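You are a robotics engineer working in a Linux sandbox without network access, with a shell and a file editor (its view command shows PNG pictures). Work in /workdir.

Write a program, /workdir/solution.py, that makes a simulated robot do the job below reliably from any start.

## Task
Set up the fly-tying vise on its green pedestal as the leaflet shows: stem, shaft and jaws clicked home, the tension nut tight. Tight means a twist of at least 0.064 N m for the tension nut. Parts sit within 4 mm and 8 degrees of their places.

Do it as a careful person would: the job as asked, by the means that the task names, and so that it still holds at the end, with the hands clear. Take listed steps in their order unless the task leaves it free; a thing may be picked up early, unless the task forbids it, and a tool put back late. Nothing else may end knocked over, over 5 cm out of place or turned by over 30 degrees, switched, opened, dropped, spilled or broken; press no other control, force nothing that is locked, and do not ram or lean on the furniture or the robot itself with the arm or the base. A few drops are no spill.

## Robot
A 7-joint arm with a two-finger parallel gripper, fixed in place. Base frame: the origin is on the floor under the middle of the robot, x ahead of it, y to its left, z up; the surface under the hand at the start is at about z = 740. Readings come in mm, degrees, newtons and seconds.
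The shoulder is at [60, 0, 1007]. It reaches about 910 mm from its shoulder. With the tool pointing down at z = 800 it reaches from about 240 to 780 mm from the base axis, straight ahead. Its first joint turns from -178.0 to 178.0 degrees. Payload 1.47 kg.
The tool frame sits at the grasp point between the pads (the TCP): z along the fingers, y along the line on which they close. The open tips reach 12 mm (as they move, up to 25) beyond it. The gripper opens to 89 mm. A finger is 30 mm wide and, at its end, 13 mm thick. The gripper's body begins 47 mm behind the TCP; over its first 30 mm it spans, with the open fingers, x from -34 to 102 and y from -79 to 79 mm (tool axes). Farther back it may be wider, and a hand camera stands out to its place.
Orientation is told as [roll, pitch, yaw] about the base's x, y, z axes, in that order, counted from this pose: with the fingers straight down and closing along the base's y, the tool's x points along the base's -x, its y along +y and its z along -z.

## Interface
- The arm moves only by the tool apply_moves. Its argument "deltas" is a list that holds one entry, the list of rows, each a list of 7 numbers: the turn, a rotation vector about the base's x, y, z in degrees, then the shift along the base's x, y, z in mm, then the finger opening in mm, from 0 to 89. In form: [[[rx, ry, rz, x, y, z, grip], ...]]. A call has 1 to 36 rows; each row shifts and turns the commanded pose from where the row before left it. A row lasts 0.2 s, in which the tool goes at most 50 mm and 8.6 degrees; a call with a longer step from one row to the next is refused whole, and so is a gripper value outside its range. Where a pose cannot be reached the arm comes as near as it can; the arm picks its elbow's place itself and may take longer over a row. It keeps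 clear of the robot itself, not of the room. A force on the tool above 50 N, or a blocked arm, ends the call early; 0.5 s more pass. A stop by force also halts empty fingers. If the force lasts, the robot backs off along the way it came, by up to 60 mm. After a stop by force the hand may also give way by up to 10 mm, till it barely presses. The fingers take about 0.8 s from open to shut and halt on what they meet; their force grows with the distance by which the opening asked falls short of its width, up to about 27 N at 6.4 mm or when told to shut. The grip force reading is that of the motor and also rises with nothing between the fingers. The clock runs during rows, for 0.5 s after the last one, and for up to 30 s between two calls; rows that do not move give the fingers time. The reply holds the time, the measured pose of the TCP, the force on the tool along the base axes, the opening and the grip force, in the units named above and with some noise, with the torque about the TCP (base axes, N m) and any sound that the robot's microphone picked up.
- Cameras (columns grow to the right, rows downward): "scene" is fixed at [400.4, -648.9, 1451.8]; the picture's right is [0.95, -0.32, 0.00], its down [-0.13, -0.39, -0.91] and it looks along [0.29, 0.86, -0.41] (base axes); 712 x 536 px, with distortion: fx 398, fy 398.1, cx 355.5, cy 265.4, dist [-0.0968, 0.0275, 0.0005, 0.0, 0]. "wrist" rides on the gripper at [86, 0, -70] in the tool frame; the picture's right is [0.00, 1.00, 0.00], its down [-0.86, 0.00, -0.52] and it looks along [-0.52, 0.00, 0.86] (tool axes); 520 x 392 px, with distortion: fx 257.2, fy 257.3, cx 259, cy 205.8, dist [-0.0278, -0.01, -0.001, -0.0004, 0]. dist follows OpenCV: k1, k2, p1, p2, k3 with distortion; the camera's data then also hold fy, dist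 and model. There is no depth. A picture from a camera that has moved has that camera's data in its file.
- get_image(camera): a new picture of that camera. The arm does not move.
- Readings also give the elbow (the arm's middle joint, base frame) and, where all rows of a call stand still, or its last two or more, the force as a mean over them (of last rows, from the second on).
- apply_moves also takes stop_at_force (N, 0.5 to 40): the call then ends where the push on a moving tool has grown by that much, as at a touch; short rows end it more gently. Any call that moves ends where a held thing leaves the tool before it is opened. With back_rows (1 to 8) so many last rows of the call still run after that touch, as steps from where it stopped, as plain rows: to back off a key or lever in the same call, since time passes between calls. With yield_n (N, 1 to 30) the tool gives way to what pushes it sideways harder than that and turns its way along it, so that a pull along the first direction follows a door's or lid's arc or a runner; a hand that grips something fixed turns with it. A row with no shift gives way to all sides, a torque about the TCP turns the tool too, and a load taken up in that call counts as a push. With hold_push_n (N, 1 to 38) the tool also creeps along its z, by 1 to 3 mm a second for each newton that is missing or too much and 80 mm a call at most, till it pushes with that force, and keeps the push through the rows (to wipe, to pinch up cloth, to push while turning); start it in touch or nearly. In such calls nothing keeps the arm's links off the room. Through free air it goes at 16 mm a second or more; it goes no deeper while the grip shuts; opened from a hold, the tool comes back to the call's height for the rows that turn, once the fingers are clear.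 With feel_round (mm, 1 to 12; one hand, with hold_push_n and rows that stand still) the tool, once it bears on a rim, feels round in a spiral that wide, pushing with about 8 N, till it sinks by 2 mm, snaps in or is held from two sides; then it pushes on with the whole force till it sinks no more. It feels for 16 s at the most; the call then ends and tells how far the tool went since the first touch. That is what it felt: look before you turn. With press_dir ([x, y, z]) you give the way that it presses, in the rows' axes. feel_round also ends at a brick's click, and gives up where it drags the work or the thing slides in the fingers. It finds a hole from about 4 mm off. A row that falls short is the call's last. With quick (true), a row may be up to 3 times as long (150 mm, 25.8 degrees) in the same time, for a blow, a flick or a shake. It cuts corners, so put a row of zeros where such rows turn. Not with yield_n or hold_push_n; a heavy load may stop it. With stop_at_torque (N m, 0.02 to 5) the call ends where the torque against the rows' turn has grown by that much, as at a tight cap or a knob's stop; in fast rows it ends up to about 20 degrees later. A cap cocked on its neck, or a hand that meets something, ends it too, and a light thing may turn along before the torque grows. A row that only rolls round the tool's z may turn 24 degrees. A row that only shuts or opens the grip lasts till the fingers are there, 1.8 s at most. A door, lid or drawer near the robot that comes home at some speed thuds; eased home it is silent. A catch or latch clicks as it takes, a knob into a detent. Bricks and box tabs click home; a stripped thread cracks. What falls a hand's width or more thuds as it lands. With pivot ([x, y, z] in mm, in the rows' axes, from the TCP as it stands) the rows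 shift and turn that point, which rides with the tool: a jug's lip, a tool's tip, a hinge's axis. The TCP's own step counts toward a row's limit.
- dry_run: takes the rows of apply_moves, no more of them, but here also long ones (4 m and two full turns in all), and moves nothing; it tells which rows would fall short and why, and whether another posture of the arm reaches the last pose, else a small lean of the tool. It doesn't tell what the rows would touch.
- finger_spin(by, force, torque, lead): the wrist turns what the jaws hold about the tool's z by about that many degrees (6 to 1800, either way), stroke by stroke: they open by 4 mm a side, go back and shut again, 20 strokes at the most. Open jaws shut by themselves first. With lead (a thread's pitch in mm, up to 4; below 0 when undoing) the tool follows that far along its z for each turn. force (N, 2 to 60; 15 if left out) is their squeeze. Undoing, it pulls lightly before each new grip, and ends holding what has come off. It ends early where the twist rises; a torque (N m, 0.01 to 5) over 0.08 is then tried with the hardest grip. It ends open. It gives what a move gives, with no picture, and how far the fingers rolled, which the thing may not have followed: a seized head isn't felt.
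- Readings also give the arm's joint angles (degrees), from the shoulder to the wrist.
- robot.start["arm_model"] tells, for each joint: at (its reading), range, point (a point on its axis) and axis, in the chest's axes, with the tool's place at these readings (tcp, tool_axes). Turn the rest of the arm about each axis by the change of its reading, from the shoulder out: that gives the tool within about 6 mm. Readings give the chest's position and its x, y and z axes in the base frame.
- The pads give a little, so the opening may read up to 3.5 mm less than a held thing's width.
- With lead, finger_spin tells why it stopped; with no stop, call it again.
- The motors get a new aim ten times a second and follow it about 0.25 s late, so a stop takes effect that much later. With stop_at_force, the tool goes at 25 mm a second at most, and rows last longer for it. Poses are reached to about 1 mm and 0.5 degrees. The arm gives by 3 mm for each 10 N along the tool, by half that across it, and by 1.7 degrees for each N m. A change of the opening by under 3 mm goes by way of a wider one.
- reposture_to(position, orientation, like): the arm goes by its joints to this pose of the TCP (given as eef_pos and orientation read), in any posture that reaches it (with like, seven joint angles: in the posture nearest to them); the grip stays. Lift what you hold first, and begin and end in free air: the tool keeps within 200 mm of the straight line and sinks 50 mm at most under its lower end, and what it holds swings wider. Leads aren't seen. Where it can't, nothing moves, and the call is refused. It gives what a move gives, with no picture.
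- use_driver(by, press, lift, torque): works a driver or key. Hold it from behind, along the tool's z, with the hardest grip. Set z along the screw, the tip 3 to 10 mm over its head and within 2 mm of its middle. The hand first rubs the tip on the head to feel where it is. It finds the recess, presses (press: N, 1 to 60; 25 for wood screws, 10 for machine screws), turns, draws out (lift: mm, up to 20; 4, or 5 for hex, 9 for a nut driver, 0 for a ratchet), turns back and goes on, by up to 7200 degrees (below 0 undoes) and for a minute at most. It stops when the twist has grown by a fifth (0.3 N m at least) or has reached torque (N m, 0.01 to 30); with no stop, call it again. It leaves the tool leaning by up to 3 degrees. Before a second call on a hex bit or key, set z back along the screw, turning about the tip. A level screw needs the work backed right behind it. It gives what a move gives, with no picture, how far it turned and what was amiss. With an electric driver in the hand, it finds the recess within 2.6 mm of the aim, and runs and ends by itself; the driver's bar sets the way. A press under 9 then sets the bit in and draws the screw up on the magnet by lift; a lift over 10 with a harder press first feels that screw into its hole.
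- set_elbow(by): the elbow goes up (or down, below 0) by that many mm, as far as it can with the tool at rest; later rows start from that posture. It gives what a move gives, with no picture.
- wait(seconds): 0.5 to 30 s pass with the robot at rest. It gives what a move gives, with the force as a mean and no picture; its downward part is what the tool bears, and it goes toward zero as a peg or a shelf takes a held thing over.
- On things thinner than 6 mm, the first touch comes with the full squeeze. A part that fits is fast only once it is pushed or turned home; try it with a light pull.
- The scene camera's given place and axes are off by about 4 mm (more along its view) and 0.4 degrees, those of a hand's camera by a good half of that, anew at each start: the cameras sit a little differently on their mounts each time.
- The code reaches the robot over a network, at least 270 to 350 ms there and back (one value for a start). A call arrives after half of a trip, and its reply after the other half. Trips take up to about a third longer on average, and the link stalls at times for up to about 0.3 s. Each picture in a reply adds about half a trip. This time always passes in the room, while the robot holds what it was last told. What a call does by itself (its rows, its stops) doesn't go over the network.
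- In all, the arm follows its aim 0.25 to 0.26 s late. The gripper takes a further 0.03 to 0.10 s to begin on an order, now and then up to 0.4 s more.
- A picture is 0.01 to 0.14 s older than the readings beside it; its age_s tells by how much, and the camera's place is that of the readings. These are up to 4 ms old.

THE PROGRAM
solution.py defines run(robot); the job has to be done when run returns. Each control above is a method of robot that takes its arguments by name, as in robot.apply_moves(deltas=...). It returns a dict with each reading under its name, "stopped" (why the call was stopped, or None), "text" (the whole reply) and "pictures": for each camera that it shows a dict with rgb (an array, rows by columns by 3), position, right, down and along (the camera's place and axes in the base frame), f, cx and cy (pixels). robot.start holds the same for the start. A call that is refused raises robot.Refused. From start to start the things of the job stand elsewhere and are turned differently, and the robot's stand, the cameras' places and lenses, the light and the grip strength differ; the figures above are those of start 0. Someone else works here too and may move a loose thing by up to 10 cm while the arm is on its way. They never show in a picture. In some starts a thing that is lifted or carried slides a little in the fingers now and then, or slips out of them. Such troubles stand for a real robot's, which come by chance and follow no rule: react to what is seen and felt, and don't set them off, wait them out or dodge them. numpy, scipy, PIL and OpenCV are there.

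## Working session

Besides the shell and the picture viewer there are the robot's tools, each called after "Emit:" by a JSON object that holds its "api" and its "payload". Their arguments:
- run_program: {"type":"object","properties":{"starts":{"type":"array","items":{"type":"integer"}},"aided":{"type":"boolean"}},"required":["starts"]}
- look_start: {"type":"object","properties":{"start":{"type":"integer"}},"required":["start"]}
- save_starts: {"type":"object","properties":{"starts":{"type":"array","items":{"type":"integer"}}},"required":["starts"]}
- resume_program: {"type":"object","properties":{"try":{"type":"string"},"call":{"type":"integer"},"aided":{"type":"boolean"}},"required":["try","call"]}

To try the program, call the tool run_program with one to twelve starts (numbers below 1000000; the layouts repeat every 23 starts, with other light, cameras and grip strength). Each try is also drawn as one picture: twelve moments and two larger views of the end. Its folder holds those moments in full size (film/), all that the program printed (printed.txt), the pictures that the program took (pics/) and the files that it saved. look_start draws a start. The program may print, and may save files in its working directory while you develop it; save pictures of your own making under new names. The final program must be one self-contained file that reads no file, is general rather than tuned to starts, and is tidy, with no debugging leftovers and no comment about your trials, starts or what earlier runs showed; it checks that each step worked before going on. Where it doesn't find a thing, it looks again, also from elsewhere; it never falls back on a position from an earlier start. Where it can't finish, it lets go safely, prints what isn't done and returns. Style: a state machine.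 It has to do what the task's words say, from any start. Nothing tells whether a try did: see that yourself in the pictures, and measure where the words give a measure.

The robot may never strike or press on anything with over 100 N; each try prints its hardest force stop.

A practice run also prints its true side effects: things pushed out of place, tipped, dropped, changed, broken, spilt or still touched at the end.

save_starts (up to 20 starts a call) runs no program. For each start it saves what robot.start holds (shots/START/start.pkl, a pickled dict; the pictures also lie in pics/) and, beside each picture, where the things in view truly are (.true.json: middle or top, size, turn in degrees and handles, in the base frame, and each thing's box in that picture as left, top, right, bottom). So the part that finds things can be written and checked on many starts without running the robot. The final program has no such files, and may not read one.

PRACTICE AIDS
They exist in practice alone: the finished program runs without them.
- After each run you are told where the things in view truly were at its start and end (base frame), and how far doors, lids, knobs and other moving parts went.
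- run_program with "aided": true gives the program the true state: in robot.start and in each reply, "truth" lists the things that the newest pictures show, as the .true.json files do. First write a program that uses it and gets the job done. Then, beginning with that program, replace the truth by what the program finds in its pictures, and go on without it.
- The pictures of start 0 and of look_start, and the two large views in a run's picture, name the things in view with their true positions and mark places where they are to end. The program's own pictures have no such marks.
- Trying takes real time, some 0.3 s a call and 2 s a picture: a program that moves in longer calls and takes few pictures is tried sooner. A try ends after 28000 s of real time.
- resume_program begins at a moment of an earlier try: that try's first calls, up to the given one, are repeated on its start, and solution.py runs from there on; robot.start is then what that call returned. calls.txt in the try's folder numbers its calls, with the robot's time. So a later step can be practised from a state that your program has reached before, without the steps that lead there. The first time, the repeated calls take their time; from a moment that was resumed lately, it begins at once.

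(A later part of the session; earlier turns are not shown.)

Emit:
{"api": "run_program", "payload": {"starts": [18,19,20,21,22,102,104], "aided": true}}

```text
start 18: the program ran to its end; ended at 971 s after 603 calls; force stops 0; side effects: none; picture: runs/048_start18/film.png
truly, at the start (base frame, mm): vise pedestal middle [436.0, 422.0, 759.0], turned -138.0 degrees; thread spool middle [247.0, 277.0, 754.0], turned 96.0 degrees; thread spool middle [372.0, 519.0, 754.0], turned 91.0 degrees; stacker cup middle [341.0, 235.0, 756.0], turned -121.0 degrees; stacker funnel middle [395.0, 176.0, 758.0], turned 20.0 degrees; stop collar middle [300.0, 333.0, 745.0], turned -42.0 degrees; bobbin cradle middle [263.0, 761.0, 784.0], turned 158.0 degrees; spacer sleeve middle [380.0, 292.0, 748.0], turned -121.0 degrees; sight plate arm middle [255.0, 526.0, 759.0], turned -52.0 degrees; sight plate middle [241.0, 641.0, 779.0], turned -47.0 degrees; vise head middle [672.0, 251.0, 769.0], turned -152.0 degrees; friction washer middle [263.0, 392.0, 742.0], turned -157.0 degrees; crank handle middle [600.0, 297.0, 746.0], turned 166.0 degrees; vise stem middle [182.0, 689.0, 824.0], turned -47.0 degrees; rotary shaft middle [733.0, 137.0, 770.0], turned -152.0 degrees; tension nut middle [586.0, 147.0, 761.0], turned -62.0 degrees
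truly, at the end (base frame, mm): vise pedestal middle [436.0, 422.0, 759.0], turned -138.0 degrees; thread spool middle [429.0, 462.0, 770.0], turned 98.0 degrees; thread spool middle [400.0, 435.0, 770.0], turned 81.0 degrees; stacker cup middle [461.0, 488.0, 772.0], turned -108.0 degrees; stacker funnel middle [476.0, 370.0, 749.0], turned 33.0 degrees; stop collar middle [300.0, 333.0, 745.0], turned -42.0 degrees; bobbin cradle middle [263.0, 761.0, 784.0], turned 158.0 degrees; spacer sleeve middle [380.0, 292.0, 748.0], turned -121.0 degrees; sight plate arm middle [255.0, 526.0, 759.0], turned -52.0 degrees; sight plate middle [241.0, 641.0, 779.0], turned -47.0 degrees; vise head middle [672.0, 251.0, 769.0], turned -152.0 degrees; friction washer middle [263.0, 392.0, 742.0], turned -157.0 degrees; crank handle middle [600.0, 297.0, 746.0], turned 166.0 degrees; vise stem middle [182.0, 689.0, 824.0], turned -47.0 degrees; rotary shaft middle [733.0, 137.0, 770.0], turned -152.0 degrees; tension nut middle [586.0, 147.0, 761.0], turned -62.0 degrees
stacker funnel: it slipped out of the fingers
stacker funnel: it slipped out of the fingers
stacker funnel: the hand has no room for it
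stacker funnel: the hand has no room for it
stacker funnel: the hand has no room for it
stacker funnel: the hand has no room for it
stacker funnel: the hand has no room for it
stacker funnel: the hand has no room for it
stacker funnel: the hand has no room for it
stacker funnel: the hand has no room for it
stacker funnel: the hand has no room for it
Not done: stacker funnel, stem, stop collar, bobbin cradle, spacer sleeve, sight arm, sight plate, head, shaft, washer, crank, tension nut, jaws.
calls 603 t 970 cpu 94 real 856

start 19: the program ran to its end; ended at 2298 s after 1244 calls; force stops 0; side effects: none; picture: runs/048_start19/film.png
truly, at the start (base frame, mm): vise pedestal middle [299.0, 333.0, 759.0], turned 134.0 degrees; thread spool middle [498.0, 443.0, 754.0], turned -43.0 degrees; thread spool middle [59.0, 568.0, 762.0], turned -154.0 degrees; stacker cup middle [507.0, 163.0, 764.0], turned 40.0 degrees; stacker funnel middle [321.0, 179.0, 758.0], turned 95.0 degrees; stop collar middle [337.0, 657.0, 745.0], turned -149.0 degrees; bobbin cradle middle [118.0, 720.0, 784.0], turned -135.0 degrees; spacer sleeve middle [201.0, 271.0, 748.0], turned 54.0 degrees; sight plate arm middle [119.0, 492.0, 759.0], turned 134.0 degrees; sight plate middle [212.0, 608.0, 779.0], turned -45.0 degrees; vise head middle [532.0, 332.0, 769.0], turned -137.0 degrees; friction washer middle [625.0, 290.0, 750.0], turned -76.0 degrees; crank handle middle [416.0, 39.0, 746.0], turned -112.0 degrees; vise stem middle [152.0, 654.0, 824.0], turned -45.0 degrees; rotary shaft middle [620.0, 238.0, 770.0], turned -137.0 degrees; tension nut middle [475.0, 210.0, 761.0], turned -47.0 degrees
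truly, at the end (base frame, mm): vise pedestal middle [299.0, 333.0, 759.0], turned 134.0 degrees; thread spool middle [339.0, 340.0, 770.0], turned -35.0 degrees; thread spool middle [311.0, 369.0, 770.0], turned -180.0 degrees; stacker cup middle [366.0, 310.0, 772.0], turned 68.0 degrees; stacker funnel middle [366.0, 310.0, 782.0], turned 113.0 degrees; stop collar middle [251.0, 356.0, 821.0], turned -170.0 degrees; bobbin cradle middle [301.0, 306.0, 869.0], turned 135.0 degrees; sight plate arm middle [276.0, 303.0, 864.0], turned 135.0 degrees; sight plate middle [293.0, 251.0, 890.0], turned -44.0 degrees; vise head middle [252.0, 355.0, 912.0], turned 46.0 degrees; friction washer middle [241.0, 367.0, 920.0], turned -61.0 degrees; crank handle middle [236.0, 371.0, 950.0], turned -135.0 degrees; vise stem middle [251.0, 356.0, 832.0], turned -45.0 degrees; rotary shaft middle [257.0, 350.0, 905.0], turned 46.0 degrees; tension nut middle [228.0, 379.0, 921.0], turned 45.0 degrees; vise jaw middle [302.0, 312.0, 901.0], turned 46.0 degrees
bobbin cradle: it slipped out of the fingers
head: it slipped out of the fingers
The vise is set up.
calls 1244 t 2297 cpu 114 real 2213

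start 20: the program ran to its end; ended at 2489 s after 1408 calls; force stops 0; side effects: none; picture: runs/048_start20/film.png
truly, at the start (base frame, mm): vise pedestal middle [520.0, -8.0, 759.0], turned 0.0 degrees; thread spool middle [489.0, 131.0, 750.0], turned 170.0 degrees; thread spool middle [275.0, 94.0, 754.0], turned 90.0 degrees; stacker cup middle [409.0, -118.0, 756.0], turned -135.0 degrees; stacker funnel middle [470.0, -178.0, 758.0], turned -119.0 degrees; stop collar middle [335.0, 97.0, 745.0], turned -68.0 degrees; bobbin cradle middle [339.0, -64.0, 784.0], turned 95.0 degrees; spacer sleeve middle [624.0, 187.0, 748.0], turned 64.0 degrees; sight plate arm middle [413.0, 347.0, 759.0], turned -86.0 degrees; sight plate middle [479.0, 299.0, 779.0], turned -88.0 degrees; vise head middle [534.0, -274.0, 769.0], turned 177.0 degrees; friction washer middle [283.0, -414.0, 742.0], turned 116.0 degrees; crank handle middle [376.0, -180.0, 746.0], turned 86.0 degrees; vise stem middle [466.0, 373.0, 824.0], turned -88.0 degrees; rotary shaft middle [527.0, -403.0, 770.0], turned 177.0 degrees; tension nut middle [406.0, -319.0, 761.0], turned -93.0 degrees
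truly, at the end (base frame, mm): vise pedestal middle [517.0, 22.0, 759.0], turned -78.0 degrees; thread spool middle [480.0, 37.0, 770.0], turned -48.0 degrees; thread spool middle [488.0, -2.0, 770.0], turned -29.0 degrees; stacker cup middle [473.0, 77.0, 772.0], turned 133.0 degrees; stacker funnel middle [474.0, 78.0, 782.0], turned -171.0 degrees; stop collar middle [546.0, -22.0, 821.0], turned -100.0 degrees; bobbin cradle middle [531.0, 46.0, 869.0], turned -78.0 degrees; spacer sleeve middle [546.0, -23.0, 849.0], turned 52.0 degrees; sight plate arm middle [554.0, 35.0, 864.0], turned -78.0 degrees; sight plate middle [568.0, 87.0, 891.0], turned -78.0 degrees; vise head middle [545.0, -21.0, 912.0], turned -170.0 degrees; friction washer middle [548.0, -38.0, 920.0], turned -171.0 degrees; crank handle middle [550.0, -44.0, 949.0], turned 10.0 degrees; vise stem middle [546.0, -23.0, 832.0], turned -170.0 degrees; rotary shaft middle [544.0, -15.0, 905.0], turned -170.0 degrees; tension nut middle [552.0, -55.0, 920.0], turned -68.0 degrees
bobbin cradle: the arm refused a move (it found no way there; nothing moved)
bobbin cradle: there is no place to look from
bobbin cradle: there is no place to look from
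bobbin cradle: there is no place to look from
bobbin cradle: there is no place to look from
bobbin cradle: there is no place to look from
sight arm: it slipped out of the fingers
The vise is set up.
calls 1390 t 2489 cpu 144 real 2664

start 21: the program ran to its end; ended at 2355 s after 1297 calls; force stops 0; side effects: none; picture: runs/048_start21/film.png
truly, at the start (base frame, mm): vise pedestal middle [555.0, -14.0, 759.0], turned 161.0 degrees; thread spool middle [631.0, 133.0, 754.0], turned 176.0 degrees; thread spool middle [505.0, 324.0, 762.0], turned -177.0 degrees; stacker cup middle [417.0, 34.0, 756.0], turned 169.0 degrees; stacker funnel middle [356.0, 32.0, 758.0], turned 74.0 degrees; stop collar middle [608.0, 424.0, 745.0], turned -66.0 degrees; bobbin cradle middle [344.0, 466.0, 784.0], turned -116.0 degrees; spacer sleeve middle [326.0, 177.0, 748.0], turned -97.0 degrees; sight plate arm middle [479.0, 205.0, 759.0], turned 177.0 degrees; sight plate middle [580.0, 280.0, 779.0], turned -90.0 degrees; vise head middle [618.0, -181.0, 769.0], turned 173.0 degrees; friction washer middle [469.0, -460.0, 742.0], turned 175.0 degrees; crank handle middle [407.0, -357.0, 752.0], turned -6.0 degrees; vise stem middle [570.0, 355.0, 824.0], turned -90.0 degrees; rotary shaft middle [603.0, -309.0, 770.0], turned 173.0 degrees; tension nut middle [488.0, -216.0, 761.0], turned -97.0 degrees
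truly, at the end (base frame, mm): vise pedestal middle [584.0, 8.0, 759.0], turned 142.0 degrees; thread spool middle [621.0, 22.0, 770.0], turned 142.0 degrees; thread spool middle [590.0, 46.0, 770.0], turned 138.0 degrees; stacker cup middle [653.0, -5.0, 772.0], turned 156.0 degrees; stacker funnel middle [652.0, -5.0, 782.0], turned 68.0 degrees; stop collar middle [533.0, 24.0, 821.0], turned -94.0 degrees; bobbin cradle middle [588.0, -19.0, 869.0], turned 142.0 degrees; spacer sleeve middle [533.0, 24.0, 848.0], turned -128.0 degrees; sight plate arm middle [564.0, -25.0, 864.0], turned 143.0 degrees; sight plate middle [588.0, -74.0, 890.0], turned 143.0 degrees; vise head middle [534.0, 23.0, 912.0], turned 52.0 degrees; crank handle middle [515.0, 38.0, 949.0], turned -127.0 degrees; vise stem middle [533.0, 24.0, 832.0], turned -128.0 degrees; rotary shaft middle [540.0, 19.0, 905.0], turned 52.0 degrees; tension nut middle [507.0, 44.0, 920.0], turned -127.0 degrees; vise jaw middle [588.0, -14.0, 902.0], turned 52.0 degrees
stacker funnel: the fingers closed to 0.0 mm instead of 21.4
crank: it slipped out of the fingers
The vise is set up.
calls 1296 t 2354 cpu 123 real 2259

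start 22: the program ran to its end; ended at 2335 s after 1291 calls; force stops 0; side effects: none; picture: runs/048_start22/film.png
truly, at the start (base frame, mm): vise pedestal middle [373.0, 350.0, 759.0], turned -131.0 degrees; thread spool middle [130.0, 450.0, 754.0], turned 13.0 degrees; thread spool middle [191.0, 360.0, 754.0], turned 142.0 degrees; stacker cup middle [721.0, 271.0, 764.0], turned 145.0 degrees; stacker funnel middle [543.0, 302.0, 749.0], turned -160.0 degrees; stop collar middle [75.0, 608.0, 745.0], turned -137.0 degrees; bobbin cradle middle [280.0, 512.0, 792.0], turned -47.0 degrees; spacer sleeve middle [492.0, 424.0, 748.0], turned 50.0 degrees; sight plate arm middle [335.0, 579.0, 759.0], turned 137.0 degrees; sight plate middle [351.0, 641.0, 779.0], turned -47.0 degrees; vise head middle [680.0, 255.0, 769.0], turned -132.0 degrees; friction washer middle [574.0, -9.0, 742.0], turned 123.0 degrees; crank handle middle [521.0, 263.0, 746.0], turned -12.0 degrees; vise stem middle [292.0, 689.0, 824.0], turned -47.0 degrees; rotary shaft middle [776.0, 168.0, 770.0], turned -132.0 degrees; tension nut middle [634.0, 128.0, 761.0], turned -42.0 degrees
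truly, at the end (base frame, mm): vise pedestal middle [419.0, 318.0, 759.0], turned -100.0 degrees; thread spool middle [390.0, 346.0, 770.0], turned 4.0 degrees; thread spool middle [383.0, 307.0, 770.0], turned 150.0 degrees; stacker cup middle [399.0, 386.0, 772.0], turned -146.0 degrees; stacker funnel middle [399.0, 386.0, 782.0], turned -10.0 degrees; stop collar middle [428.0, 266.0, 821.0], turned 160.0 degrees; bobbin cradle middle [442.0, 335.0, 869.0], turned -101.0 degrees; spacer sleeve middle [428.0, 266.0, 849.0], turned 46.0 degrees; sight plate arm middle [458.0, 316.0, 864.0], turned -101.0 degrees; sight plate middle [491.0, 358.0, 891.0], turned -100.0 degrees; vise head middle [428.0, 267.0, 912.0], turned 167.0 degrees; crank handle middle [423.0, 245.0, 950.0], turned -13.0 degrees; vise stem middle [428.0, 266.0, 832.0], turned -103.0 degrees; rotary shaft middle [430.0, 274.0, 905.0], turned 167.0 degrees; tension nut middle [421.0, 234.0, 921.0], turned -12.0 degrees; vise jaw middle [440.0, 332.0, 901.0], turned 167.0 degrees
The vise is set up.
calls 1291 t 2334 cpu 116 real 2274

start 102: the program ran to its end; ended at 593 s after 377 calls; force stops 0; side effects: none; picture: runs/048_start102/film.png
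truly, at the start (base frame, mm): vise pedestal middle [430.0, -84.0, 759.0], turned 79.0 degrees; thread spool middle [331.0, 391.0, 754.0], turned -94.0 degrees; thread spool middle [483.0, 422.0, 754.0], turned 91.0 degrees; stacker cup middle [307.0, -249.0, 756.0], turned 133.0 degrees; stacker funnel middle [405.0, -412.0, 766.0], turned -83.0 degrees; stop collar middle [302.0, 199.0, 753.0], turned 22.0 degrees; bobbin cradle middle [588.0, -91.0, 784.0], turned 66.0 degrees; spacer sleeve middle [606.0, 122.0, 748.0], turned 173.0 degrees; sight plate arm middle [463.0, 99.0, 756.0], turned 94.0 degrees; sight plate middle [530.0, 230.0, 779.0], turned -90.0 degrees; vise head middle [580.0, -244.0, 769.0], turned -172.0 degrees; friction washer middle [558.0, -343.0, 750.0], turned -32.0 degrees; crank handle middle [294.0, -174.0, 746.0], turned -58.0 degrees; vise stem middle [520.0, 305.0, 824.0], turned -90.0 degrees; rotary shaft middle [598.0, -372.0, 770.0], turned -172.0 degrees; tension nut middle [463.0, -312.0, 761.0], turned -82.0 degrees
truly, at the end (base frame, mm): vise pedestal middle [430.0, -84.0, 759.0], turned 79.0 degrees; thread spool middle [331.0, 391.0, 754.0], turned -94.0 degrees; thread spool middle [483.0, 422.0, 754.0], turned 91.0 degrees; stacker cup middle [399.0, 277.0, 764.0], turned -131.0 degrees; stacker funnel middle [405.0, -411.0, 766.0], turned -83.0 degrees; stop collar middle [302.0, 199.0, 753.0], turned 22.0 degrees; bobbin cradle middle [588.0, -91.0, 784.0], turned 66.0 degrees; spacer sleeve middle [606.0, 122.0, 748.0], turned 173.0 degrees; sight plate arm middle [463.0, 99.0, 756.0], turned 94.0 degrees; sight plate middle [299.0, -303.0, 741.0], turned -177.0 degrees; vise head middle [474.0, 281.0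, 759.0], turned -67.0 degrees; friction washer middle [558.0, -342.0, 750.0], turned -32.0 degrees; crank handle middle [294.0, -174.0, 746.0], turned -58.0 degrees; vise stem middle [326.0, -495.0, 746.0], turned 179.0 degrees; rotary shaft middle [293.0, -511.0, 750.0], turned 159.0 degrees; tension nut middle [436.0, 214.0, 753.0], turned 2.0 degrees

start 104: the program ran to its end; ended at 581 s after 356 calls; force stops 0; side effects: none; picture: runs/048_start104/film.png
truly, at the start (base frame, mm): vise pedestal middle [423.0, 247.0, 759.0], turned 103.0 degrees; thread spool middle [475.0, 484.0, 754.0], turned 125.0 degrees; thread spool middle [143.0, 620.0, 754.0], turned 36.0 degrees; stacker cup middle [684.0, -20.0, 764.0], turned 112.0 degrees; stacker funnel middle [573.0, 314.0, 758.0], turned 51.0 degrees; stop collar middle [511.0, 419.0, 745.0], turned -161.0 degrees; bobbin cradle middle [236.0, 431.0, 792.0], turned -48.0 degrees; spacer sleeve middle [481.0, 532.0, 748.0], turned -165.0 degrees; sight plate arm middle [278.0, 512.0, 759.0], turned 132.0 degrees; sight plate middle [310.0, 559.0, 779.0], turned -48.0 degrees; vise head middle [682.0, 227.0, 769.0], turned -131.0 degrees; friction washer middle [370.0, 110.0, 742.0], turned 111.0 degrees; crank handle middle [760.0, 43.0, 754.0], turned -176.0 degrees; vise stem middle [252.0, 608.0, 824.0], turned -48.0 degrees; rotary shaft middle [779.0, 142.0, 770.0], turned -131.0 degrees; tension nut middle [638.0, 99.0, 761.0], turned -41.0 degrees
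truly, at the end (base frame, mm): vise pedestal middle [423.0, 247.0, 759.0], turned 103.0 degrees; thread spool middle [475.0, 484.0, 754.0], turned 125.0 degrees; thread spool middle [143.0, 620.0, 754.0], turned 36.0 degrees; bobbin cradle middle [236.0, 431.0, 792.0], turned -48.0 degrees; spacer sleeve middle [481.0, 532.0, 748.0], turned -165.0 degrees; sight plate arm middle [278.0, 512.0, 759.0], turned 132.0 degrees; sight plate middle [583.0, 16.0, 752.0], turned -174.0 degrees; vise head middle [514.0, 24.0, 761.0], turned -148.0 degrees; friction washer middle [370.0, 110.0, 742.0], turned 111.0 degrees; crank handle middle [760.0, 43.0, 754.0], turned -176.0 degrees; vise stem middle [393.0, 422.0, 753.0], turned -5.0 degrees; rotary shaft middle [91.0, 586.0, 750.0], turned -53.0 degrees; tension nut middle [648.0, -93.0, 745.0], turned -76.0 degrees; vise jaw middle [558.0, -52.0, 743.0], turned 58.0 degrees; stem parts board middle [245.0, 473.0, 754.0], turned -48.0 degrees; leaflet middle [773.0, 447.0, 873.0], turned -35.0 degrees
```

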